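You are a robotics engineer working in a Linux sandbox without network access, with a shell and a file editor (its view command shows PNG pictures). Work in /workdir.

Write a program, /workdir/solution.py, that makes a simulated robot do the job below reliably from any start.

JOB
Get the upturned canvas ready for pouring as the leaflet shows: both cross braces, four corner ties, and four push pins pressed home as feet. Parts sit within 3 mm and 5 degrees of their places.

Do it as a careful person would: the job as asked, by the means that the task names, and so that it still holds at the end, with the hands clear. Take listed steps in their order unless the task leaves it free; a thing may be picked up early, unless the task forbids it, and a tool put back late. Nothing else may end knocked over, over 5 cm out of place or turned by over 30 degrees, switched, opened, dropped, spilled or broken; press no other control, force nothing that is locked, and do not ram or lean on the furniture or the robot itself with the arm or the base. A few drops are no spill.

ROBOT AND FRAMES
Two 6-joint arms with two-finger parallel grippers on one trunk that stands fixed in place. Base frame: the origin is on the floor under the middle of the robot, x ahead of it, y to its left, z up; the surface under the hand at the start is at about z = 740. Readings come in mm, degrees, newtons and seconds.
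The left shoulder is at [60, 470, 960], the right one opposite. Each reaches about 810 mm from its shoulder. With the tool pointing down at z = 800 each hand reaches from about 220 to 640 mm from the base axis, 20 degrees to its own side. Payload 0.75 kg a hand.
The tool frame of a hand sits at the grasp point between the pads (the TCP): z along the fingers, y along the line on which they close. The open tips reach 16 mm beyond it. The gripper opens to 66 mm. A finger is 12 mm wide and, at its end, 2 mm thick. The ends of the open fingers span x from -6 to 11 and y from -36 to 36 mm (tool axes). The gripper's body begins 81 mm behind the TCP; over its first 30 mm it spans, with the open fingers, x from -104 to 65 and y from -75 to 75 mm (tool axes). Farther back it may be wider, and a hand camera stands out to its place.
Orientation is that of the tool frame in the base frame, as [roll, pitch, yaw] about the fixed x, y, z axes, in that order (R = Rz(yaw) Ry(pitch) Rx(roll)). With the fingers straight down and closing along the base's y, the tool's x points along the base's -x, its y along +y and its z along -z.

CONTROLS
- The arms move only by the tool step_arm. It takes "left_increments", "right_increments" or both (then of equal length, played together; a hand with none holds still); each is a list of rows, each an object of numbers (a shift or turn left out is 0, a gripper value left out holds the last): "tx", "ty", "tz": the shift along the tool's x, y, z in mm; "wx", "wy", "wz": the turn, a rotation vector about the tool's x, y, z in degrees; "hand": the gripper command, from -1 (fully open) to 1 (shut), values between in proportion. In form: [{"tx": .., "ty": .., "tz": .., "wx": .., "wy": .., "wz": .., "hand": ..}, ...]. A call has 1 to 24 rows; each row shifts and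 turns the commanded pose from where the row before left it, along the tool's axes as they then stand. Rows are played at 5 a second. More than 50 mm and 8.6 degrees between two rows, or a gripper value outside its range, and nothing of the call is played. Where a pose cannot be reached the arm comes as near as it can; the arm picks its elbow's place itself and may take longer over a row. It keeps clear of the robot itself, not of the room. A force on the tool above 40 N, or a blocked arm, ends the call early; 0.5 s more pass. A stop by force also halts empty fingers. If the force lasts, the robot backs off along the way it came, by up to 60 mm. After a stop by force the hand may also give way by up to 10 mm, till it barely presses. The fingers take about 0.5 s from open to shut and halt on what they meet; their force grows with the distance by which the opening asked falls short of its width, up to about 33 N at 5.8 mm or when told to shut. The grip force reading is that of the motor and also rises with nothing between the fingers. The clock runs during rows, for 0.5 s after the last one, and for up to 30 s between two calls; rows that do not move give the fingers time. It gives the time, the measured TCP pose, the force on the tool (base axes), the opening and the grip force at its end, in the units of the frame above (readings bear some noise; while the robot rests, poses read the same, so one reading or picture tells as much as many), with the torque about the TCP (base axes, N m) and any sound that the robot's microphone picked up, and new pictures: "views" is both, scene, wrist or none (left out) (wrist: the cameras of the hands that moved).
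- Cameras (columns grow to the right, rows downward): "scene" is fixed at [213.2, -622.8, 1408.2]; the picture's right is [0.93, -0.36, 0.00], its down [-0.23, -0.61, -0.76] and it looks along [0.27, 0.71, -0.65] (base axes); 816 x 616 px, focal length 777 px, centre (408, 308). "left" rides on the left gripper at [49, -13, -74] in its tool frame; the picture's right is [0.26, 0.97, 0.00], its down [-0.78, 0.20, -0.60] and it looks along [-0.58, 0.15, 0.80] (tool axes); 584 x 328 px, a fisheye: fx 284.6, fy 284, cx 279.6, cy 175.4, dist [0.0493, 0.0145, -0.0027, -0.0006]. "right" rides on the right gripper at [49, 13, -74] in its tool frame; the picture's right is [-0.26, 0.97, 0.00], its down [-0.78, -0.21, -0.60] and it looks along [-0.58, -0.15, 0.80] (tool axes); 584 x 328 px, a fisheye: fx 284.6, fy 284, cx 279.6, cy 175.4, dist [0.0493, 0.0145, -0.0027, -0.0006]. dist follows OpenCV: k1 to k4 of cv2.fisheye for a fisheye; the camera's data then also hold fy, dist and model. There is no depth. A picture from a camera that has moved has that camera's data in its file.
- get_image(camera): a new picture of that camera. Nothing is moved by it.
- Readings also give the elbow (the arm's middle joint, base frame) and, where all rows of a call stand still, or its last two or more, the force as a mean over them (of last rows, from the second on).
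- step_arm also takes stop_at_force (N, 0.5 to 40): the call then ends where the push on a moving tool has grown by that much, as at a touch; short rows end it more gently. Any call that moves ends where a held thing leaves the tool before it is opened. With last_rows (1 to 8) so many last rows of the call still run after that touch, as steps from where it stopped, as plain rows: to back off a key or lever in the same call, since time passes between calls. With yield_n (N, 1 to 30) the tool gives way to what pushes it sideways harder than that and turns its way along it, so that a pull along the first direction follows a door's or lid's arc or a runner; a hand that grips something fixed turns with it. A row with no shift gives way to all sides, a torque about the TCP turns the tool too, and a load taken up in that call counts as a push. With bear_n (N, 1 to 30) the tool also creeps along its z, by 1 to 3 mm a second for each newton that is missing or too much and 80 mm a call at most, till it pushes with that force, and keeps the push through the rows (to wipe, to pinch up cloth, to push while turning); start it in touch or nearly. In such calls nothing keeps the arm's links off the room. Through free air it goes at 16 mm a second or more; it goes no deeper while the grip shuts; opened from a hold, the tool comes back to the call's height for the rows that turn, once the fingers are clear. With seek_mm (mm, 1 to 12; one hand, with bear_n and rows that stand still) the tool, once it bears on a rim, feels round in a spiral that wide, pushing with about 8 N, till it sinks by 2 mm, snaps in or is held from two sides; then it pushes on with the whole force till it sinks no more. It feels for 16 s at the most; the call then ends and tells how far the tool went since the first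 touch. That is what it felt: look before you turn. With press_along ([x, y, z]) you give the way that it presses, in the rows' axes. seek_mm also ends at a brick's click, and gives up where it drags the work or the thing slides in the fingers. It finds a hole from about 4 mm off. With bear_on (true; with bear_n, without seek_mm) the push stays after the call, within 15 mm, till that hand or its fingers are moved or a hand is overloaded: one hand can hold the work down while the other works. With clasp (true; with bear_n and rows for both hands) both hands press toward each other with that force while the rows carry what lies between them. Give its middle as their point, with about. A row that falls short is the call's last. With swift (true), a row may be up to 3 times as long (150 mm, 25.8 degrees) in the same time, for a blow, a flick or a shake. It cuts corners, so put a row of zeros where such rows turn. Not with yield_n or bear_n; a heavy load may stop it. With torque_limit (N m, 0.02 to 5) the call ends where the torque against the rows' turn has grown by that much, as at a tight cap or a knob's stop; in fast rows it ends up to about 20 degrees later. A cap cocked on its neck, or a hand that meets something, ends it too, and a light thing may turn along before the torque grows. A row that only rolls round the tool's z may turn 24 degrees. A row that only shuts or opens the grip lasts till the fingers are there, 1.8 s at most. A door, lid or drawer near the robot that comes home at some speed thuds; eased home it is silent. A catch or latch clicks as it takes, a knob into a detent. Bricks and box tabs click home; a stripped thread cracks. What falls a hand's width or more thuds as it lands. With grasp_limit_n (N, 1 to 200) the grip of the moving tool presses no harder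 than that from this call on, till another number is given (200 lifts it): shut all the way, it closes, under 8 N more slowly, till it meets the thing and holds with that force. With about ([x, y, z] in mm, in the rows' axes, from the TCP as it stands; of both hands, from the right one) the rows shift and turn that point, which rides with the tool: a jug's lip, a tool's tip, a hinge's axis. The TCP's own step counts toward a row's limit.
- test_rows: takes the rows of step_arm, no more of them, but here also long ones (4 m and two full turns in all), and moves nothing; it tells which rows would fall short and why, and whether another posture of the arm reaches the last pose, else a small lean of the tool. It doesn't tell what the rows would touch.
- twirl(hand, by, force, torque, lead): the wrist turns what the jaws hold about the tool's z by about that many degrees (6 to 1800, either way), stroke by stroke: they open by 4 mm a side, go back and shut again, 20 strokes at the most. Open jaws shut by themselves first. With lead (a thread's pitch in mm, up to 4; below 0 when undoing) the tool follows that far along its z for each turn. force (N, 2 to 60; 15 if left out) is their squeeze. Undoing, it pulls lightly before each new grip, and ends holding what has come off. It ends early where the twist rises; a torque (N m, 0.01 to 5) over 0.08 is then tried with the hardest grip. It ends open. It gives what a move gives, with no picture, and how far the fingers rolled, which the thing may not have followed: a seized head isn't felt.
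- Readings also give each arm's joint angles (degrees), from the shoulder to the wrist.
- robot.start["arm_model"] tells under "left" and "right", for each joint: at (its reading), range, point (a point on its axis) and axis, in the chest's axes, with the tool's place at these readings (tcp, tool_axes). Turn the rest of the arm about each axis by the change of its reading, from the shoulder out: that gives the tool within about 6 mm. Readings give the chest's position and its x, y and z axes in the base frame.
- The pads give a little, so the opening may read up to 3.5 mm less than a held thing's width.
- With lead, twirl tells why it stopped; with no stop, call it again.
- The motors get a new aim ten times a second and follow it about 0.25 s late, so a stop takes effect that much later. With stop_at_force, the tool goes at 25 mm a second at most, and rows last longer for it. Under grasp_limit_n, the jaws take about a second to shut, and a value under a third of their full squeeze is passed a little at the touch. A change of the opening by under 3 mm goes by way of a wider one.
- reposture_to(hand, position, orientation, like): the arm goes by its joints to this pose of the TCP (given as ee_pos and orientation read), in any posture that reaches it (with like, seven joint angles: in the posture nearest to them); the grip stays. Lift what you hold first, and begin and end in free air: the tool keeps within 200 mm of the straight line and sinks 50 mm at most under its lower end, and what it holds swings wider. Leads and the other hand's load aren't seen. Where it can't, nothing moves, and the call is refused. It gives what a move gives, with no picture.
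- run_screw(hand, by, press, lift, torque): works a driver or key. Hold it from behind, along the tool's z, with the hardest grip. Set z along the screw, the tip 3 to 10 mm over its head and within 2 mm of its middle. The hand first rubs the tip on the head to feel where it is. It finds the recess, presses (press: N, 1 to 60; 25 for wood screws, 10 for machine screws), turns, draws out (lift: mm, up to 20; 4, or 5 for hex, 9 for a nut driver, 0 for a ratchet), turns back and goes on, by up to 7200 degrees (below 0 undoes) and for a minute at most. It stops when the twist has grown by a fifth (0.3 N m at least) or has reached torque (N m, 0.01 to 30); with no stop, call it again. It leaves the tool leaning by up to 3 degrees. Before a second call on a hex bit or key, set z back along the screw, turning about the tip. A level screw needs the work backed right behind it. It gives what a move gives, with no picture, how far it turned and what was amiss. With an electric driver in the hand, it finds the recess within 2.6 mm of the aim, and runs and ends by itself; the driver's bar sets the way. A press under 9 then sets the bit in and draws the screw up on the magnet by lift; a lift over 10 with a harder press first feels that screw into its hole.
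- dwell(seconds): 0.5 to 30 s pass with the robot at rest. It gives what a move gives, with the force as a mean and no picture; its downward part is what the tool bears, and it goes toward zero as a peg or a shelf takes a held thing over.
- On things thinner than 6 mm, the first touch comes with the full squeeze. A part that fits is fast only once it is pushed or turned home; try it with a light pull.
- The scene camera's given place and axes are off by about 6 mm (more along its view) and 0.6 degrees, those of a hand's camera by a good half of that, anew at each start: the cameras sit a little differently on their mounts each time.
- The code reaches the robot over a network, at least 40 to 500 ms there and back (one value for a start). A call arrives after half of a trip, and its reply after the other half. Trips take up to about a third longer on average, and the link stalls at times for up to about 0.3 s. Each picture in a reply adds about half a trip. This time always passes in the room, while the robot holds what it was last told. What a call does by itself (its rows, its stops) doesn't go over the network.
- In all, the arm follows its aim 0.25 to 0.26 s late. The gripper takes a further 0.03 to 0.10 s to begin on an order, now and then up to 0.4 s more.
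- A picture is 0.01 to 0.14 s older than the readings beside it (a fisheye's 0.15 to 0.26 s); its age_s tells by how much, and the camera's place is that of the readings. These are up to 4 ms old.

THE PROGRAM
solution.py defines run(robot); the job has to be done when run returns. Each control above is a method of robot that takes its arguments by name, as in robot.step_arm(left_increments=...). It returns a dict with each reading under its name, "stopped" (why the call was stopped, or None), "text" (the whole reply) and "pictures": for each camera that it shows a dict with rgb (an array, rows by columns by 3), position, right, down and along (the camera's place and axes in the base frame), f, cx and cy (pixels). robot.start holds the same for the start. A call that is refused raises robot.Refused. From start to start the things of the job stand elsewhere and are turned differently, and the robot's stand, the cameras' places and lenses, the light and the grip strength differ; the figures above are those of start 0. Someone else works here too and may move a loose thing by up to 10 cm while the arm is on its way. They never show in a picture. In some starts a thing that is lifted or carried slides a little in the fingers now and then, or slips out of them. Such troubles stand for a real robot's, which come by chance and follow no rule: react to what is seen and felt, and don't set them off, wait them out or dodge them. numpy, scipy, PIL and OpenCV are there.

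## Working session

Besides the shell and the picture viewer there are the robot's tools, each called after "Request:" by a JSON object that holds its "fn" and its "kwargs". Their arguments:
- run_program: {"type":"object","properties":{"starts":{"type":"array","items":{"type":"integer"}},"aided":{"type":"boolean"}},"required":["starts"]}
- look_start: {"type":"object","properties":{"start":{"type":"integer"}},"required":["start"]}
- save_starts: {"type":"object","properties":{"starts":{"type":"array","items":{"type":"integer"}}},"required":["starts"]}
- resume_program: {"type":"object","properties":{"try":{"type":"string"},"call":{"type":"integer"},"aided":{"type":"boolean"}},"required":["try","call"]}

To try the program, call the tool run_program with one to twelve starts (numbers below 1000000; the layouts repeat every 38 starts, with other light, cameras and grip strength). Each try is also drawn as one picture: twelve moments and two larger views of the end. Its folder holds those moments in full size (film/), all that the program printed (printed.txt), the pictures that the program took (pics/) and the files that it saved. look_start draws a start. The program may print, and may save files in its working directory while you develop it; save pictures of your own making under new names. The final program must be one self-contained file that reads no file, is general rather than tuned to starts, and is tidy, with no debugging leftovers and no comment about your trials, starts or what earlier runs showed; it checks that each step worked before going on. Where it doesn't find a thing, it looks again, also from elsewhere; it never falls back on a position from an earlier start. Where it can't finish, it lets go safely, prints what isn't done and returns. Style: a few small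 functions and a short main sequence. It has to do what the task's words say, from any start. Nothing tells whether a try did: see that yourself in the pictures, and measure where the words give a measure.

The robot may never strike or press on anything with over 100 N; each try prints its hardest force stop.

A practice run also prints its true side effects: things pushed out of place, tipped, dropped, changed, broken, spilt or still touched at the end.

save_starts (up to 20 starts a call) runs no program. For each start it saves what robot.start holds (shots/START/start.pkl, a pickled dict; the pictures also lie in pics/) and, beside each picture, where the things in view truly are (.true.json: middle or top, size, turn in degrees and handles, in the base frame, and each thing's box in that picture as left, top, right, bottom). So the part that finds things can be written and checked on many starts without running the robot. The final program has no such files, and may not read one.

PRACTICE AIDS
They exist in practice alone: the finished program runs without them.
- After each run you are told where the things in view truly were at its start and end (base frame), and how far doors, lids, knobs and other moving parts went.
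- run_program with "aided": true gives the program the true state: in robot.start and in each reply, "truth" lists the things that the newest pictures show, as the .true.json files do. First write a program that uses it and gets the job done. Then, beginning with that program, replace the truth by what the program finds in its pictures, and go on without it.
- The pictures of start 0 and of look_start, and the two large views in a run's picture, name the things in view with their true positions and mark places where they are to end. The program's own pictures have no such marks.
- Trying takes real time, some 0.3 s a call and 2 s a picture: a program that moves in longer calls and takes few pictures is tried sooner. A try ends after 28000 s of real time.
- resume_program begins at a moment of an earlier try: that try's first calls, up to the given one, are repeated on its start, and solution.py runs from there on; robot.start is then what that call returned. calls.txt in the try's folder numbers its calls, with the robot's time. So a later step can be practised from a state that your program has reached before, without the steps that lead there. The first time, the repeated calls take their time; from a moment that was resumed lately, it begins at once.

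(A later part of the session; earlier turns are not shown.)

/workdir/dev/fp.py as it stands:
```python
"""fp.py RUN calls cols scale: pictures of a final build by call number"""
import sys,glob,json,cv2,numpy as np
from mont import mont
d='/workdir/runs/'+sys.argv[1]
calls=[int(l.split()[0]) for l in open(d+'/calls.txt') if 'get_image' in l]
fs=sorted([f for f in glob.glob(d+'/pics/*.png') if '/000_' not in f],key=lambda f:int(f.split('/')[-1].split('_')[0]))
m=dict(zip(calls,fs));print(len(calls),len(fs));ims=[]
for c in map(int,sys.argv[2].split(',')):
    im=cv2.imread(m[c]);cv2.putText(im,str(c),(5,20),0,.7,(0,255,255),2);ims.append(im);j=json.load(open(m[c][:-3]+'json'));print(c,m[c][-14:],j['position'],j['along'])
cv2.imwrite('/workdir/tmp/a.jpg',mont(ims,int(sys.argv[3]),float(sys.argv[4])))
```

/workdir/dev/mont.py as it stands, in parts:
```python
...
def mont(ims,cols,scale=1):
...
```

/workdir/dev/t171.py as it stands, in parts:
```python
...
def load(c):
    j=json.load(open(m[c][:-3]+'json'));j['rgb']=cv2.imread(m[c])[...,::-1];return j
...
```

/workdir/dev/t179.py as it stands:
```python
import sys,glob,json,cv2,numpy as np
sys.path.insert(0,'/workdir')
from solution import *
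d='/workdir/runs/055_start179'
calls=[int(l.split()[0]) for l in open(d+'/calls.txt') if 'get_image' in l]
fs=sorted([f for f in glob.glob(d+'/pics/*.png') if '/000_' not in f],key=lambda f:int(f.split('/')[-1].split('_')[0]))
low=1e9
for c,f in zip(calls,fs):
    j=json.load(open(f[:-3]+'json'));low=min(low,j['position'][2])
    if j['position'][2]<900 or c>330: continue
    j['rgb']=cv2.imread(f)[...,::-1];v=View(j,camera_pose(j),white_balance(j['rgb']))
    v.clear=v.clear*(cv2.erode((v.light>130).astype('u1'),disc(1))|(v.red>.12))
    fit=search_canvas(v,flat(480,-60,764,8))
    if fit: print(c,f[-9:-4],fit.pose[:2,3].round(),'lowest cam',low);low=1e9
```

```bash
cd /workdir && cat dev/mont.py; ls runs/060_start187/pics/*.png | sed 's/.*\///' | awk -F_ '$1>=560' | tr '\n' ' '; python3 - <<'E'
import glob,cv2,numpy as np,sys
sys.path.insert(0,'dev')
from mont import mont
fs=sorted(glob.glob('runs/060_start187/pics/*.png'),key=lambda f:int(f.split('/')[-1].split('_')[0]))
fs=[f for f in fs if 560<=int(f.split('/')[-1].split('_')[0])<=625]
fs=['runs/060_start187/pics/000_scene.png']+fs
ims=[]
for f in fs[:30]:
    im=cv2.resize(cv2.imread(f),(584,328));cv2.putText(im,f.split('/')[-1],(5,24),0,.9,(0,255,255),2);ims.append(im)
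cv2.imwrite('tmp/b.jpg',mont(ims,5,.6))
E
sed -e 's/055_start179/060_start196/' -e 's/ or c>330//' dev/t179.py > dev/t196.py; timeout 500 python3 dev/t196.py
```

```text
import cv2,numpy as np,sys
def mont(ims,cols,scale=1):
    ims=[cv2.resize(i,None,fx=scale,fy=scale,interpolation=cv2.INTER_AREA if scale<1 else cv2.INTER_CUBIC) if scale!=1 else i for i in ims]
    h=max(i.shape[0] for i in ims);w=max(i.shape[1] for i in ims)
    rows=(len(ims)+cols-1)//cols
    o=np.zeros((rows*h,cols*w,3),np.uint8)
    for k,i in enumerate(ims):
        if i.ndim==2:i=cv2.cvtColor(i,cv2.COLOR_GRAY2BGR)
        o[k//cols*h:k//cols*h+i.shape[0],k%cols*w:k%cols*w+i.shape[1]]=i
    return o
if __name__=='__main__':
    cv2.imwrite(sys.argv[1],mont([cv2.imread(f) for f in sys.argv[4:]],int(sys.argv[2]),float(sys.argv[3])))
561_left.png 563_left.png 565_left.png 574_left.png 576_left.png 588_right.png 596_right.png 605_right.png 608_right.png 615_right.png 632_right.png 635_right.png 3 _left [411.  18.] lowest cam 1013.9
7 _left [411.   9.] lowest cam 890.1
9 _left [401.  -3.] lowest cam 944.3
11 _left [401.   9.] lowest cam 927.9
13 _left [416.  13.] lowest cam 925.6
17 _left [459.  -2.] lowest cam 893.5
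19 _left [447.   1.] lowest cam 907.3
22 right [441. -12.] lowest cam 1002.6
24 right [441. -11.] lowest cam 904.8
26 right [443. -16.] lowest cam 968.9
28 right [453. -20.] lowest cam 945.8
30 right [445. -16.] lowest cam 915.0
32 right [444.  -9.] lowest cam 933.9
34 right [451. -15.] lowest cam 901.9
36 right [448. -11.] lowest cam 958.1
38 right [444. -11.] lowest cam 916.7
41 _left [452.  10.] lowest cam 1018.8
43 _left [454.  -1.] lowest cam 907.3
45 _left [452.  -0.] lowest cam 985.0
47 _left [442.  -9.] lowest cam 953.2
49 _left [441.   0.] lowest cam 937.3
51 _left [455.   3.] lowest cam 940.8
53 _left [445.   0.] lowest cam 904.2
55 _left [460.  -1.] lowest cam 977.3
57 _left [449.   2.] lowest cam 912.4
60 right [441. -11.] lowest cam 1029.5
64 right [442. -14.] lowest cam 899.8
66 right [445. -15.] lowest cam 923.9
68 right [444.  -8.] lowest cam 960.0
70 right [451. -15.] lowest cam 919.6
72 right [448. -10.] lowest cam 974.1
74 right [444. -11.] lowest cam 918.1
76 right [446. -11.] lowest cam 950.2
82 right [441. -11.] lowest cam 950.1
85 _left [461.   8.] lowest cam 962.9
87 _left [455.   5.] lowest cam 954.2
95 _left [453.   5.] lowest cam 911.2
184 _left [456.   2.] lowest cam 837.8
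187 _left [455.  -5.] lowest cam 906.2
247 _left [456.  -1.] lowest cam 828.6
327 right [449. -18.] lowest cam 840.6
```

View /workdir/tmp/b.jpg

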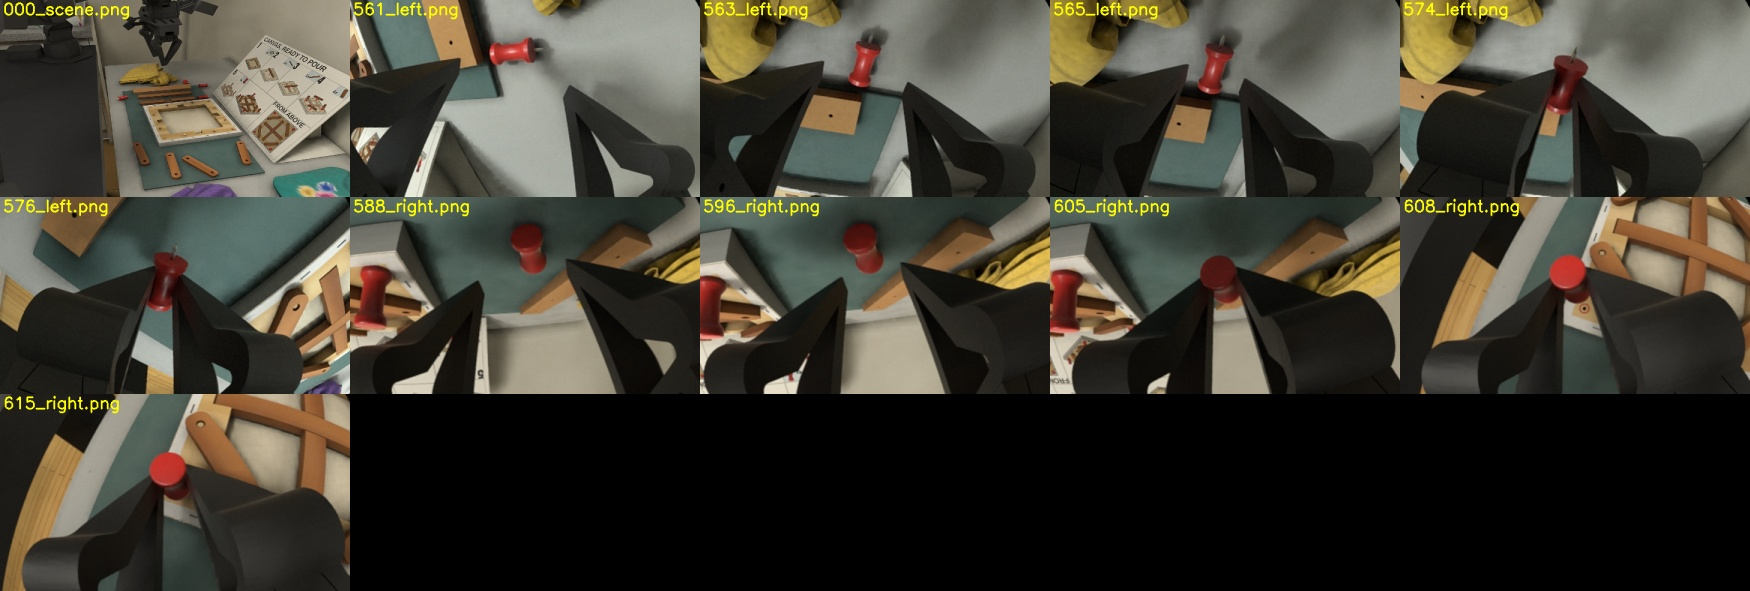

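View /workdir/runs/060_start196/film.png

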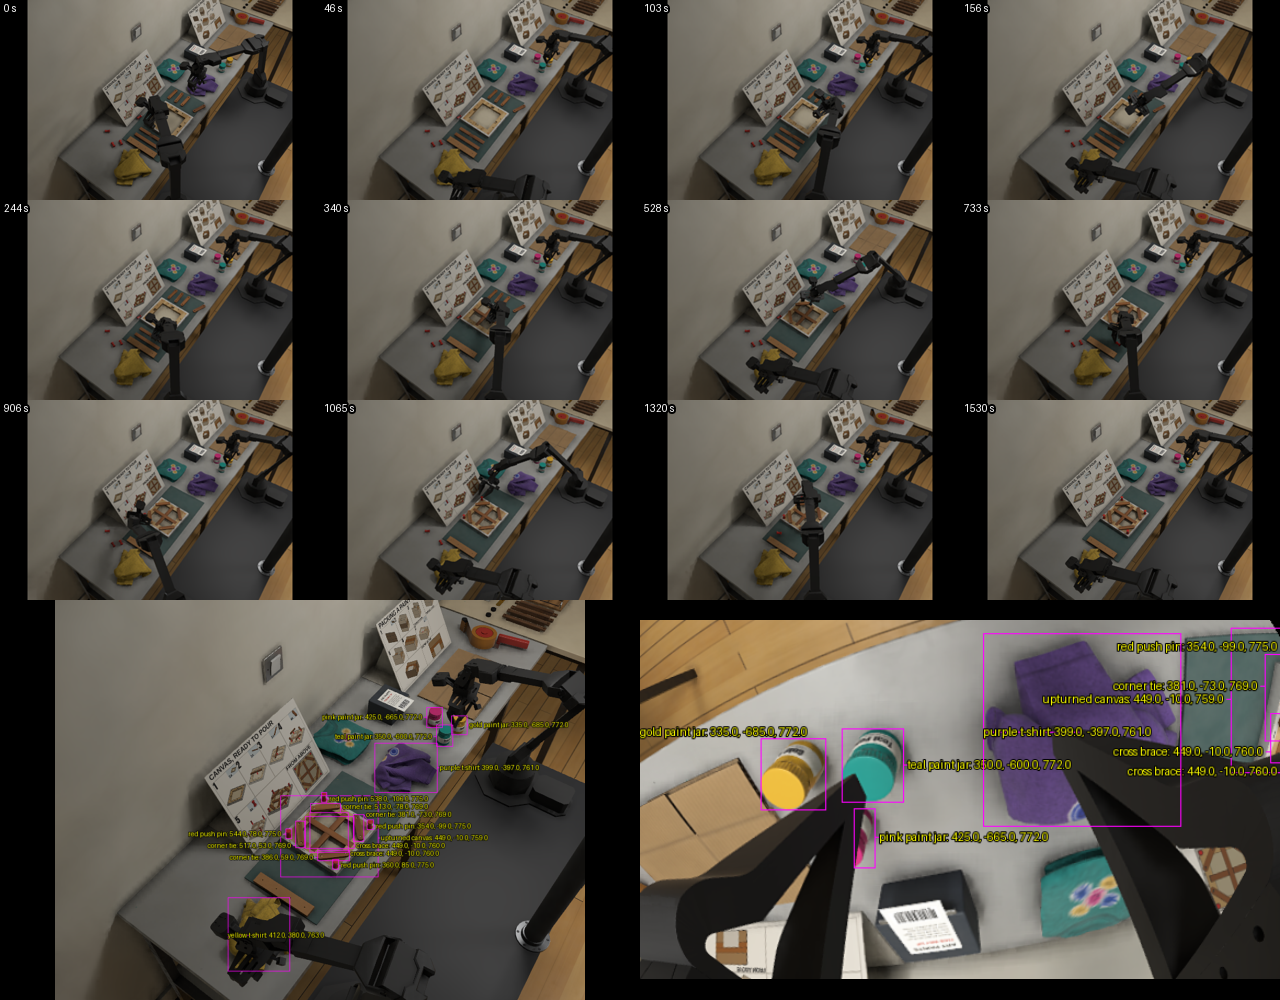

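```bash
cd /workdir/dev && python3 fp.py 060_start196 11,13,15,17 2 1 && cd .. && for s in 185 186 187 188 189 190 191 192 193 194 195 196; do echo $s $(wc -l < runs/060_start$s/calls.txt) $(awk '{print $4}' runs/060_start$s/calls.txt | sort | uniq -c | tr '\n' ' ') scene $(ls runs/060_start$s/pics/*scene.png | wc -l); done
python3 - <<'E'
import glob,cv2,numpy as np,sys,json
sys.path.insert(0,'dev')
from mont import mont
for s in (189,185,194,196):
    fs=sorted(glob.glob(f'runs/060_start{s}/pics/*.png'),key=lambda f:int(f.split('/')[-1].split('_')[0]))
    fs=[f for f in fs if 'scene' not in f and json.load(open(f[:-3]+'json'))['position'][2]<900]
    print(s,len(fs))
    k=max(1,int(np.ceil(len(fs)/110)))
    ims=[]
    for f in fs[::k]:
        im=cv2.imread(f);cv2.putText(im,f.split('/')[-1][:-4],(5,40),0,1.4,(0,255,255),3);ims.append(im)
    cv2.imwrite(f'tmp/m{s}.jpg',mont(ims,10,.33))
E
```

```text
184 184
11 s/014_left.png [380.4, 78.1, 927.9] [0.4019, -0.3463, -0.8477]
13 s/016_left.png [307.7, 39.1, 925.6] [0.622, -0.4059, -0.6696]
15 s/019_left.png [432.6, 119.7, 893.5] [-0.3111, -0.8103, -0.4966]
17 s/021_left.png [380.9, 72.8, 931.7] [-0.06, -0.3268, -0.9432]
185 816 1 dwell 187 get_image 628 step_arm scene 1
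186 655 126 get_image 529 step_arm scene 1
187 588 120 get_image 468 step_arm scene 1
188 711 5 dwell 140 get_image 566 step_arm scene 1
189 1155 1 dwell 270 get_image 884 step_arm scene 1
190 620 132 get_image 488 step_arm scene 1
191 683 152 get_image 531 step_arm scene 1
192 626 125 get_image 501 step_arm scene 1
193 765 176 get_image 589 step_arm scene 1
194 817 1 dwell 166 get_image 650 step_arm scene 1
195 598 125 get_image 473 step_arm scene 1
196 831 184 get_image 647 step_arm scene 1
189 138
185 102
194 107
196 107
```

View /workdir/tmp/a.jpg

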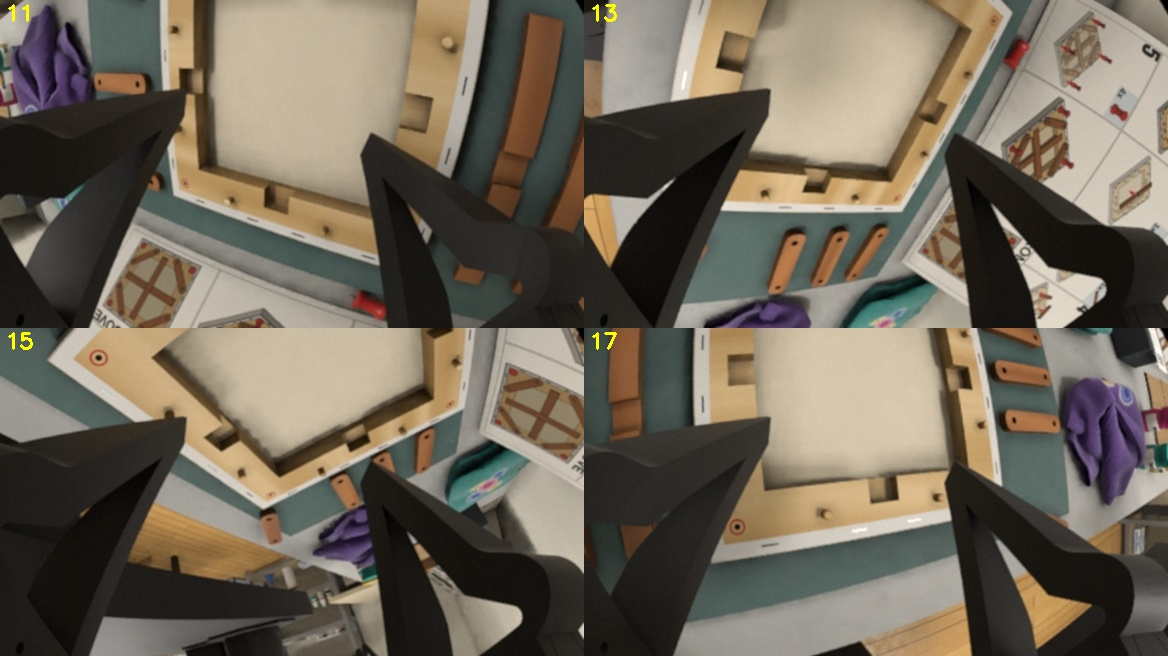

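View /workdir/tmp/m189.jpg

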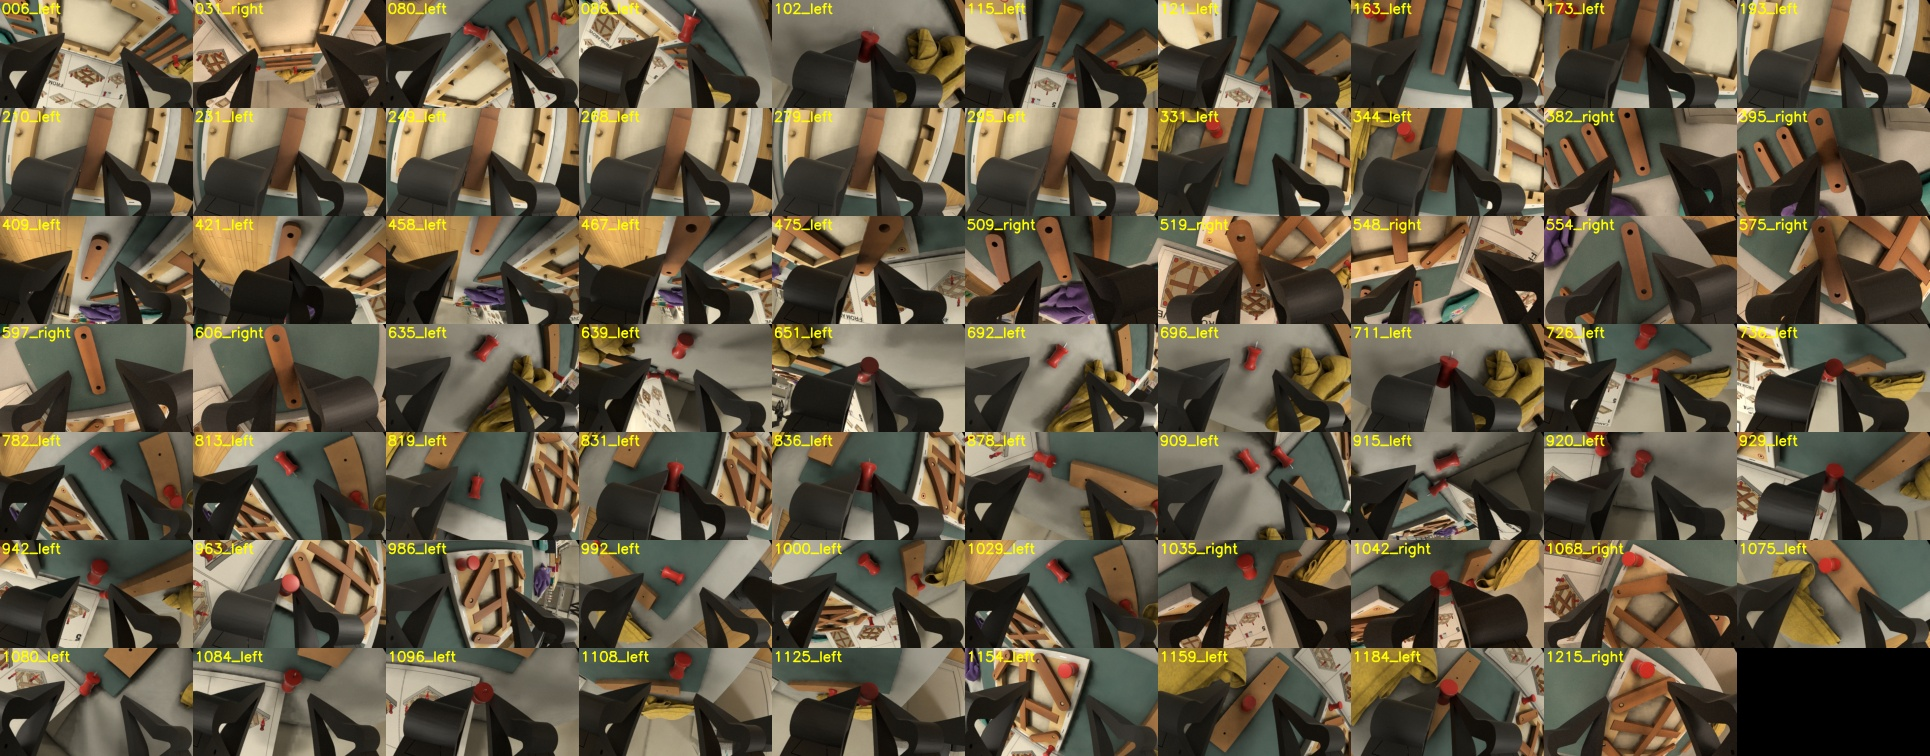

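View /workdir/tmp/m185.jpg

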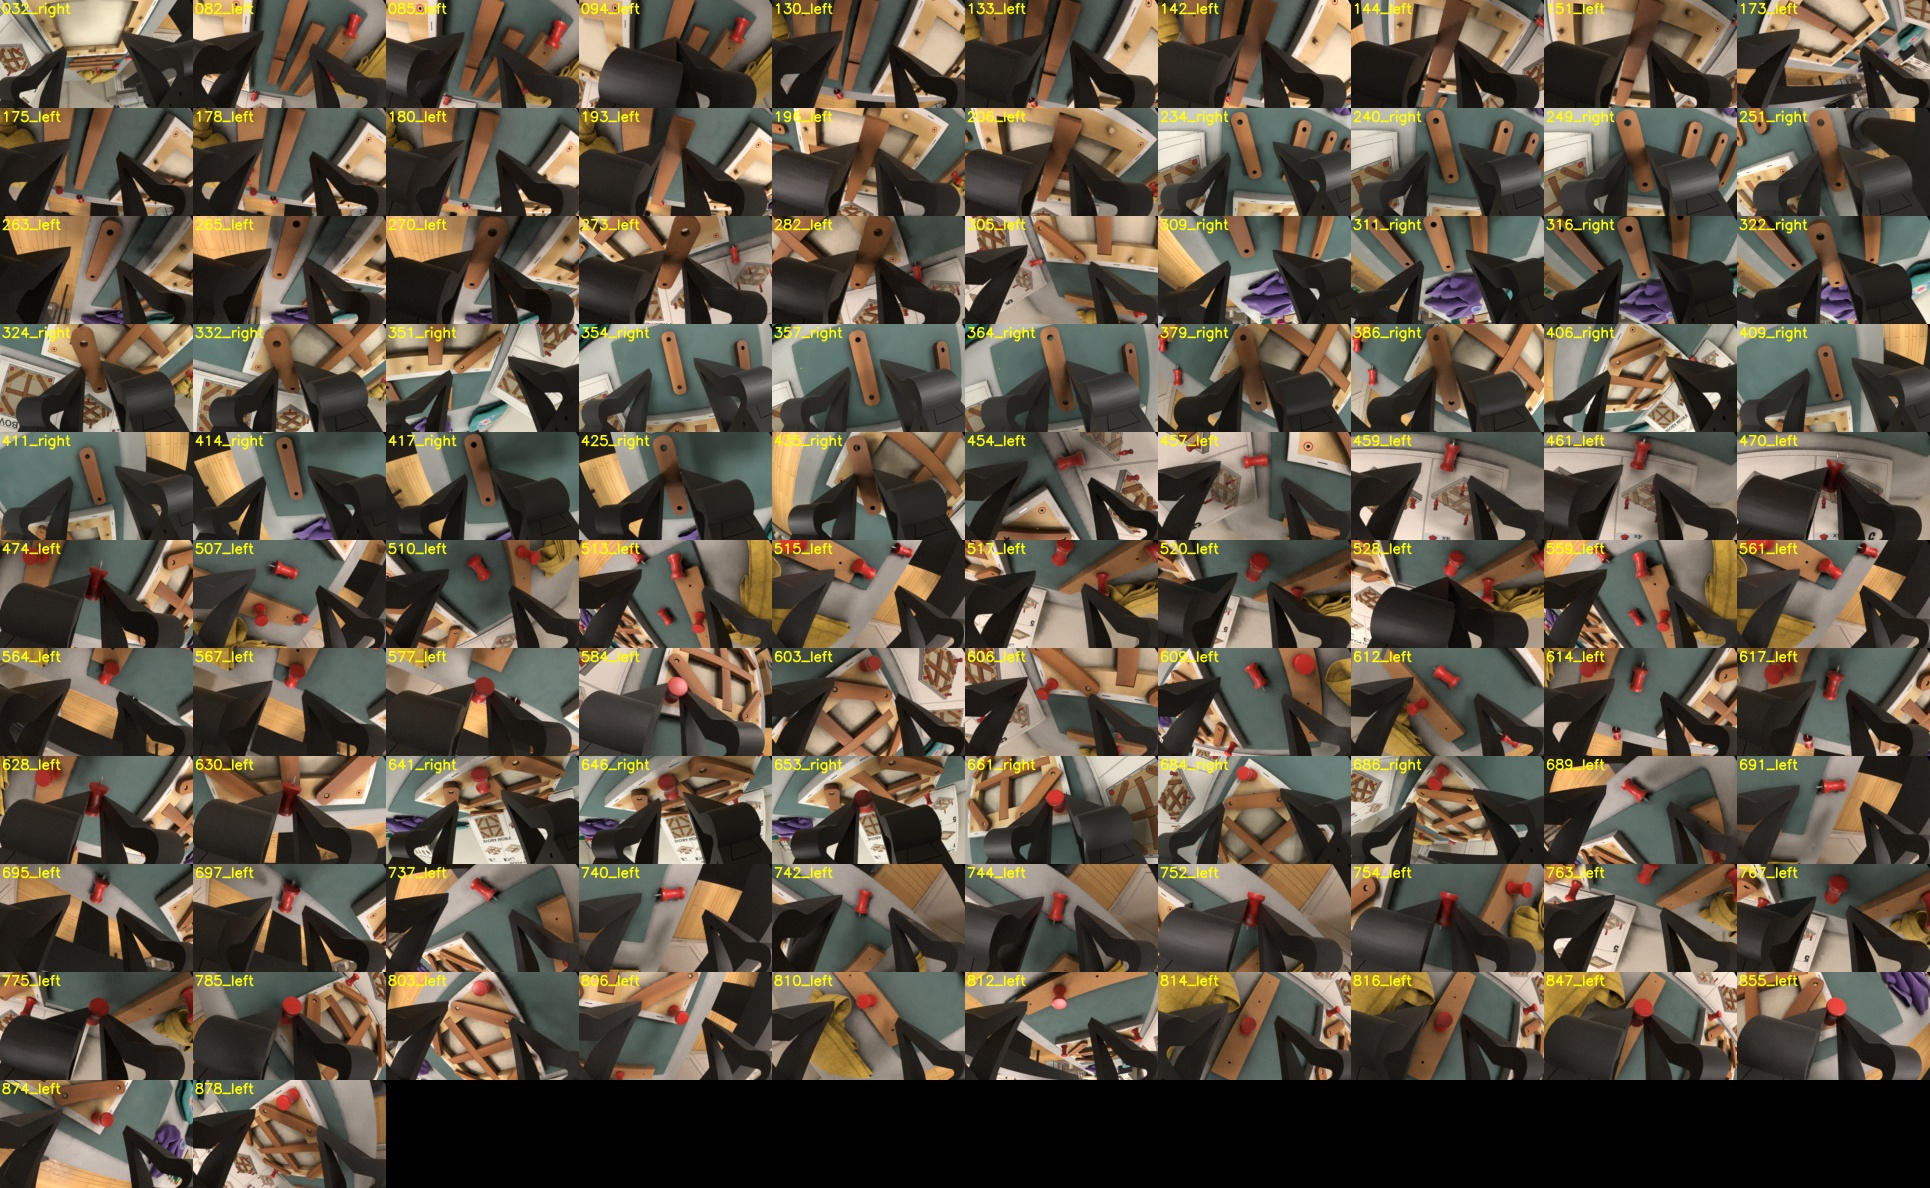

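View /workdir/tmp/m194.jpg

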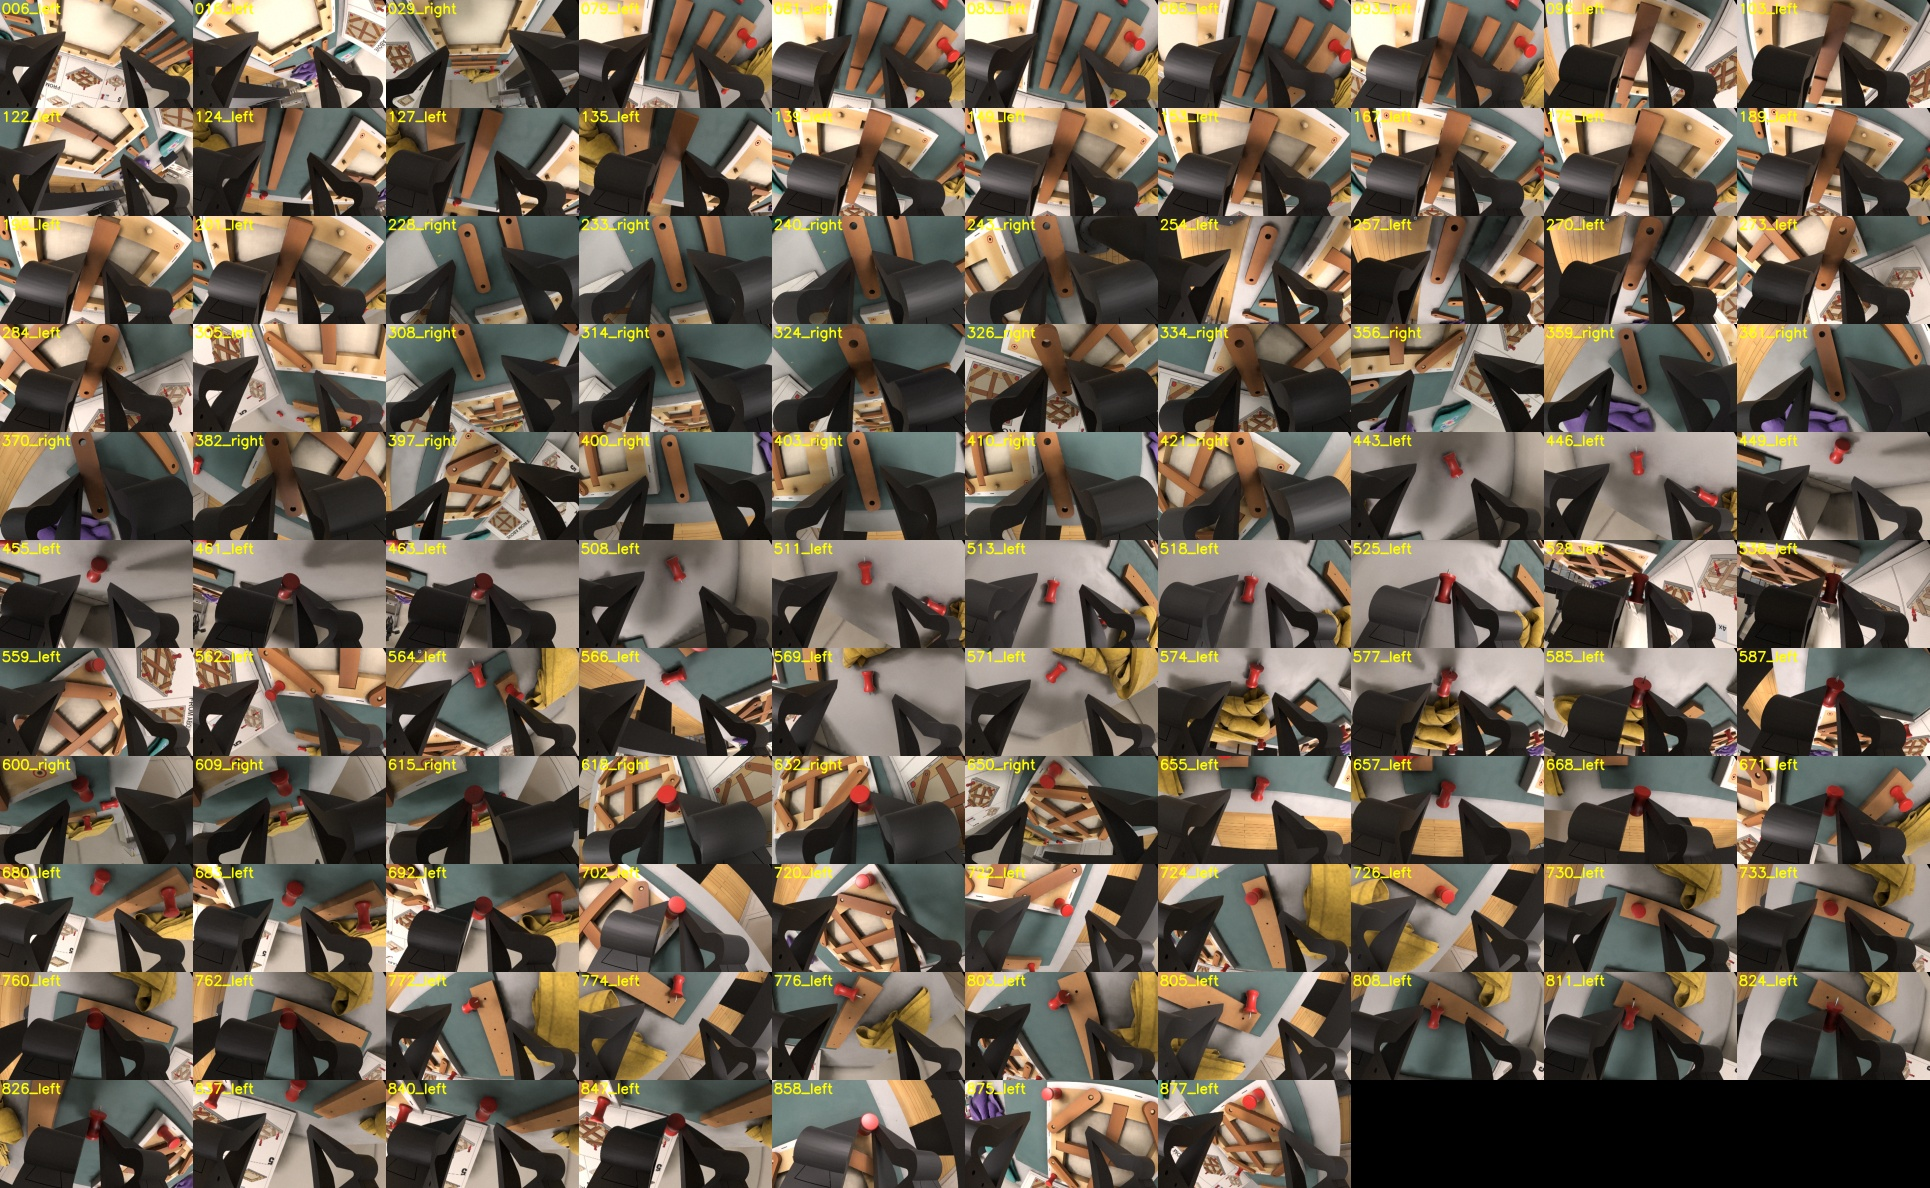

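View /workdir/tmp/m196.jpg

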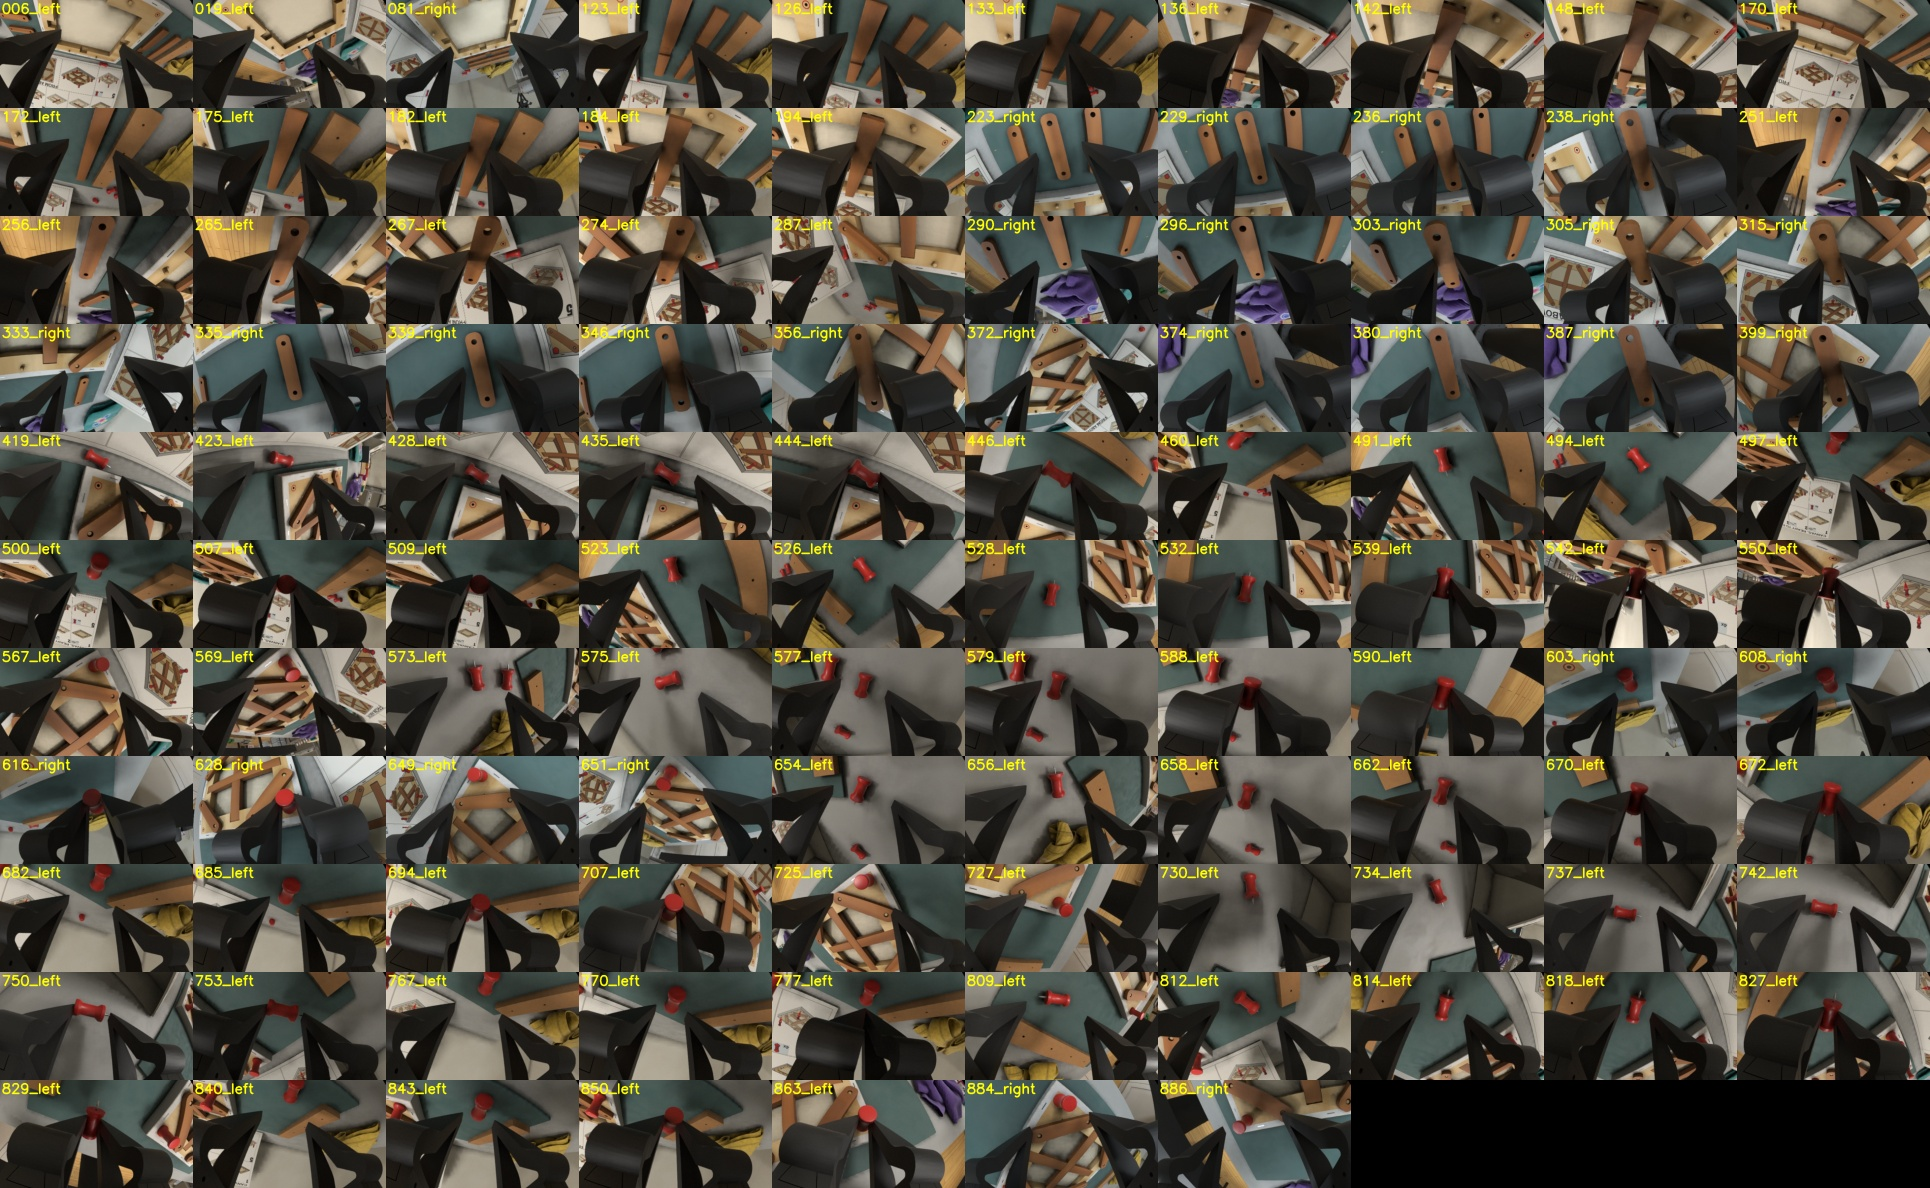

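```bash
cd /workdir && cmp solution.py runs/060_start196/solution.py && echo identical; python3 -m py_compile solution.py && echo ok; grep -nE "truth|open\(|imread|imwrite|pickle" solution.py; wc -l solution.py
```

```text
identical
ok
1814 solution.py
```

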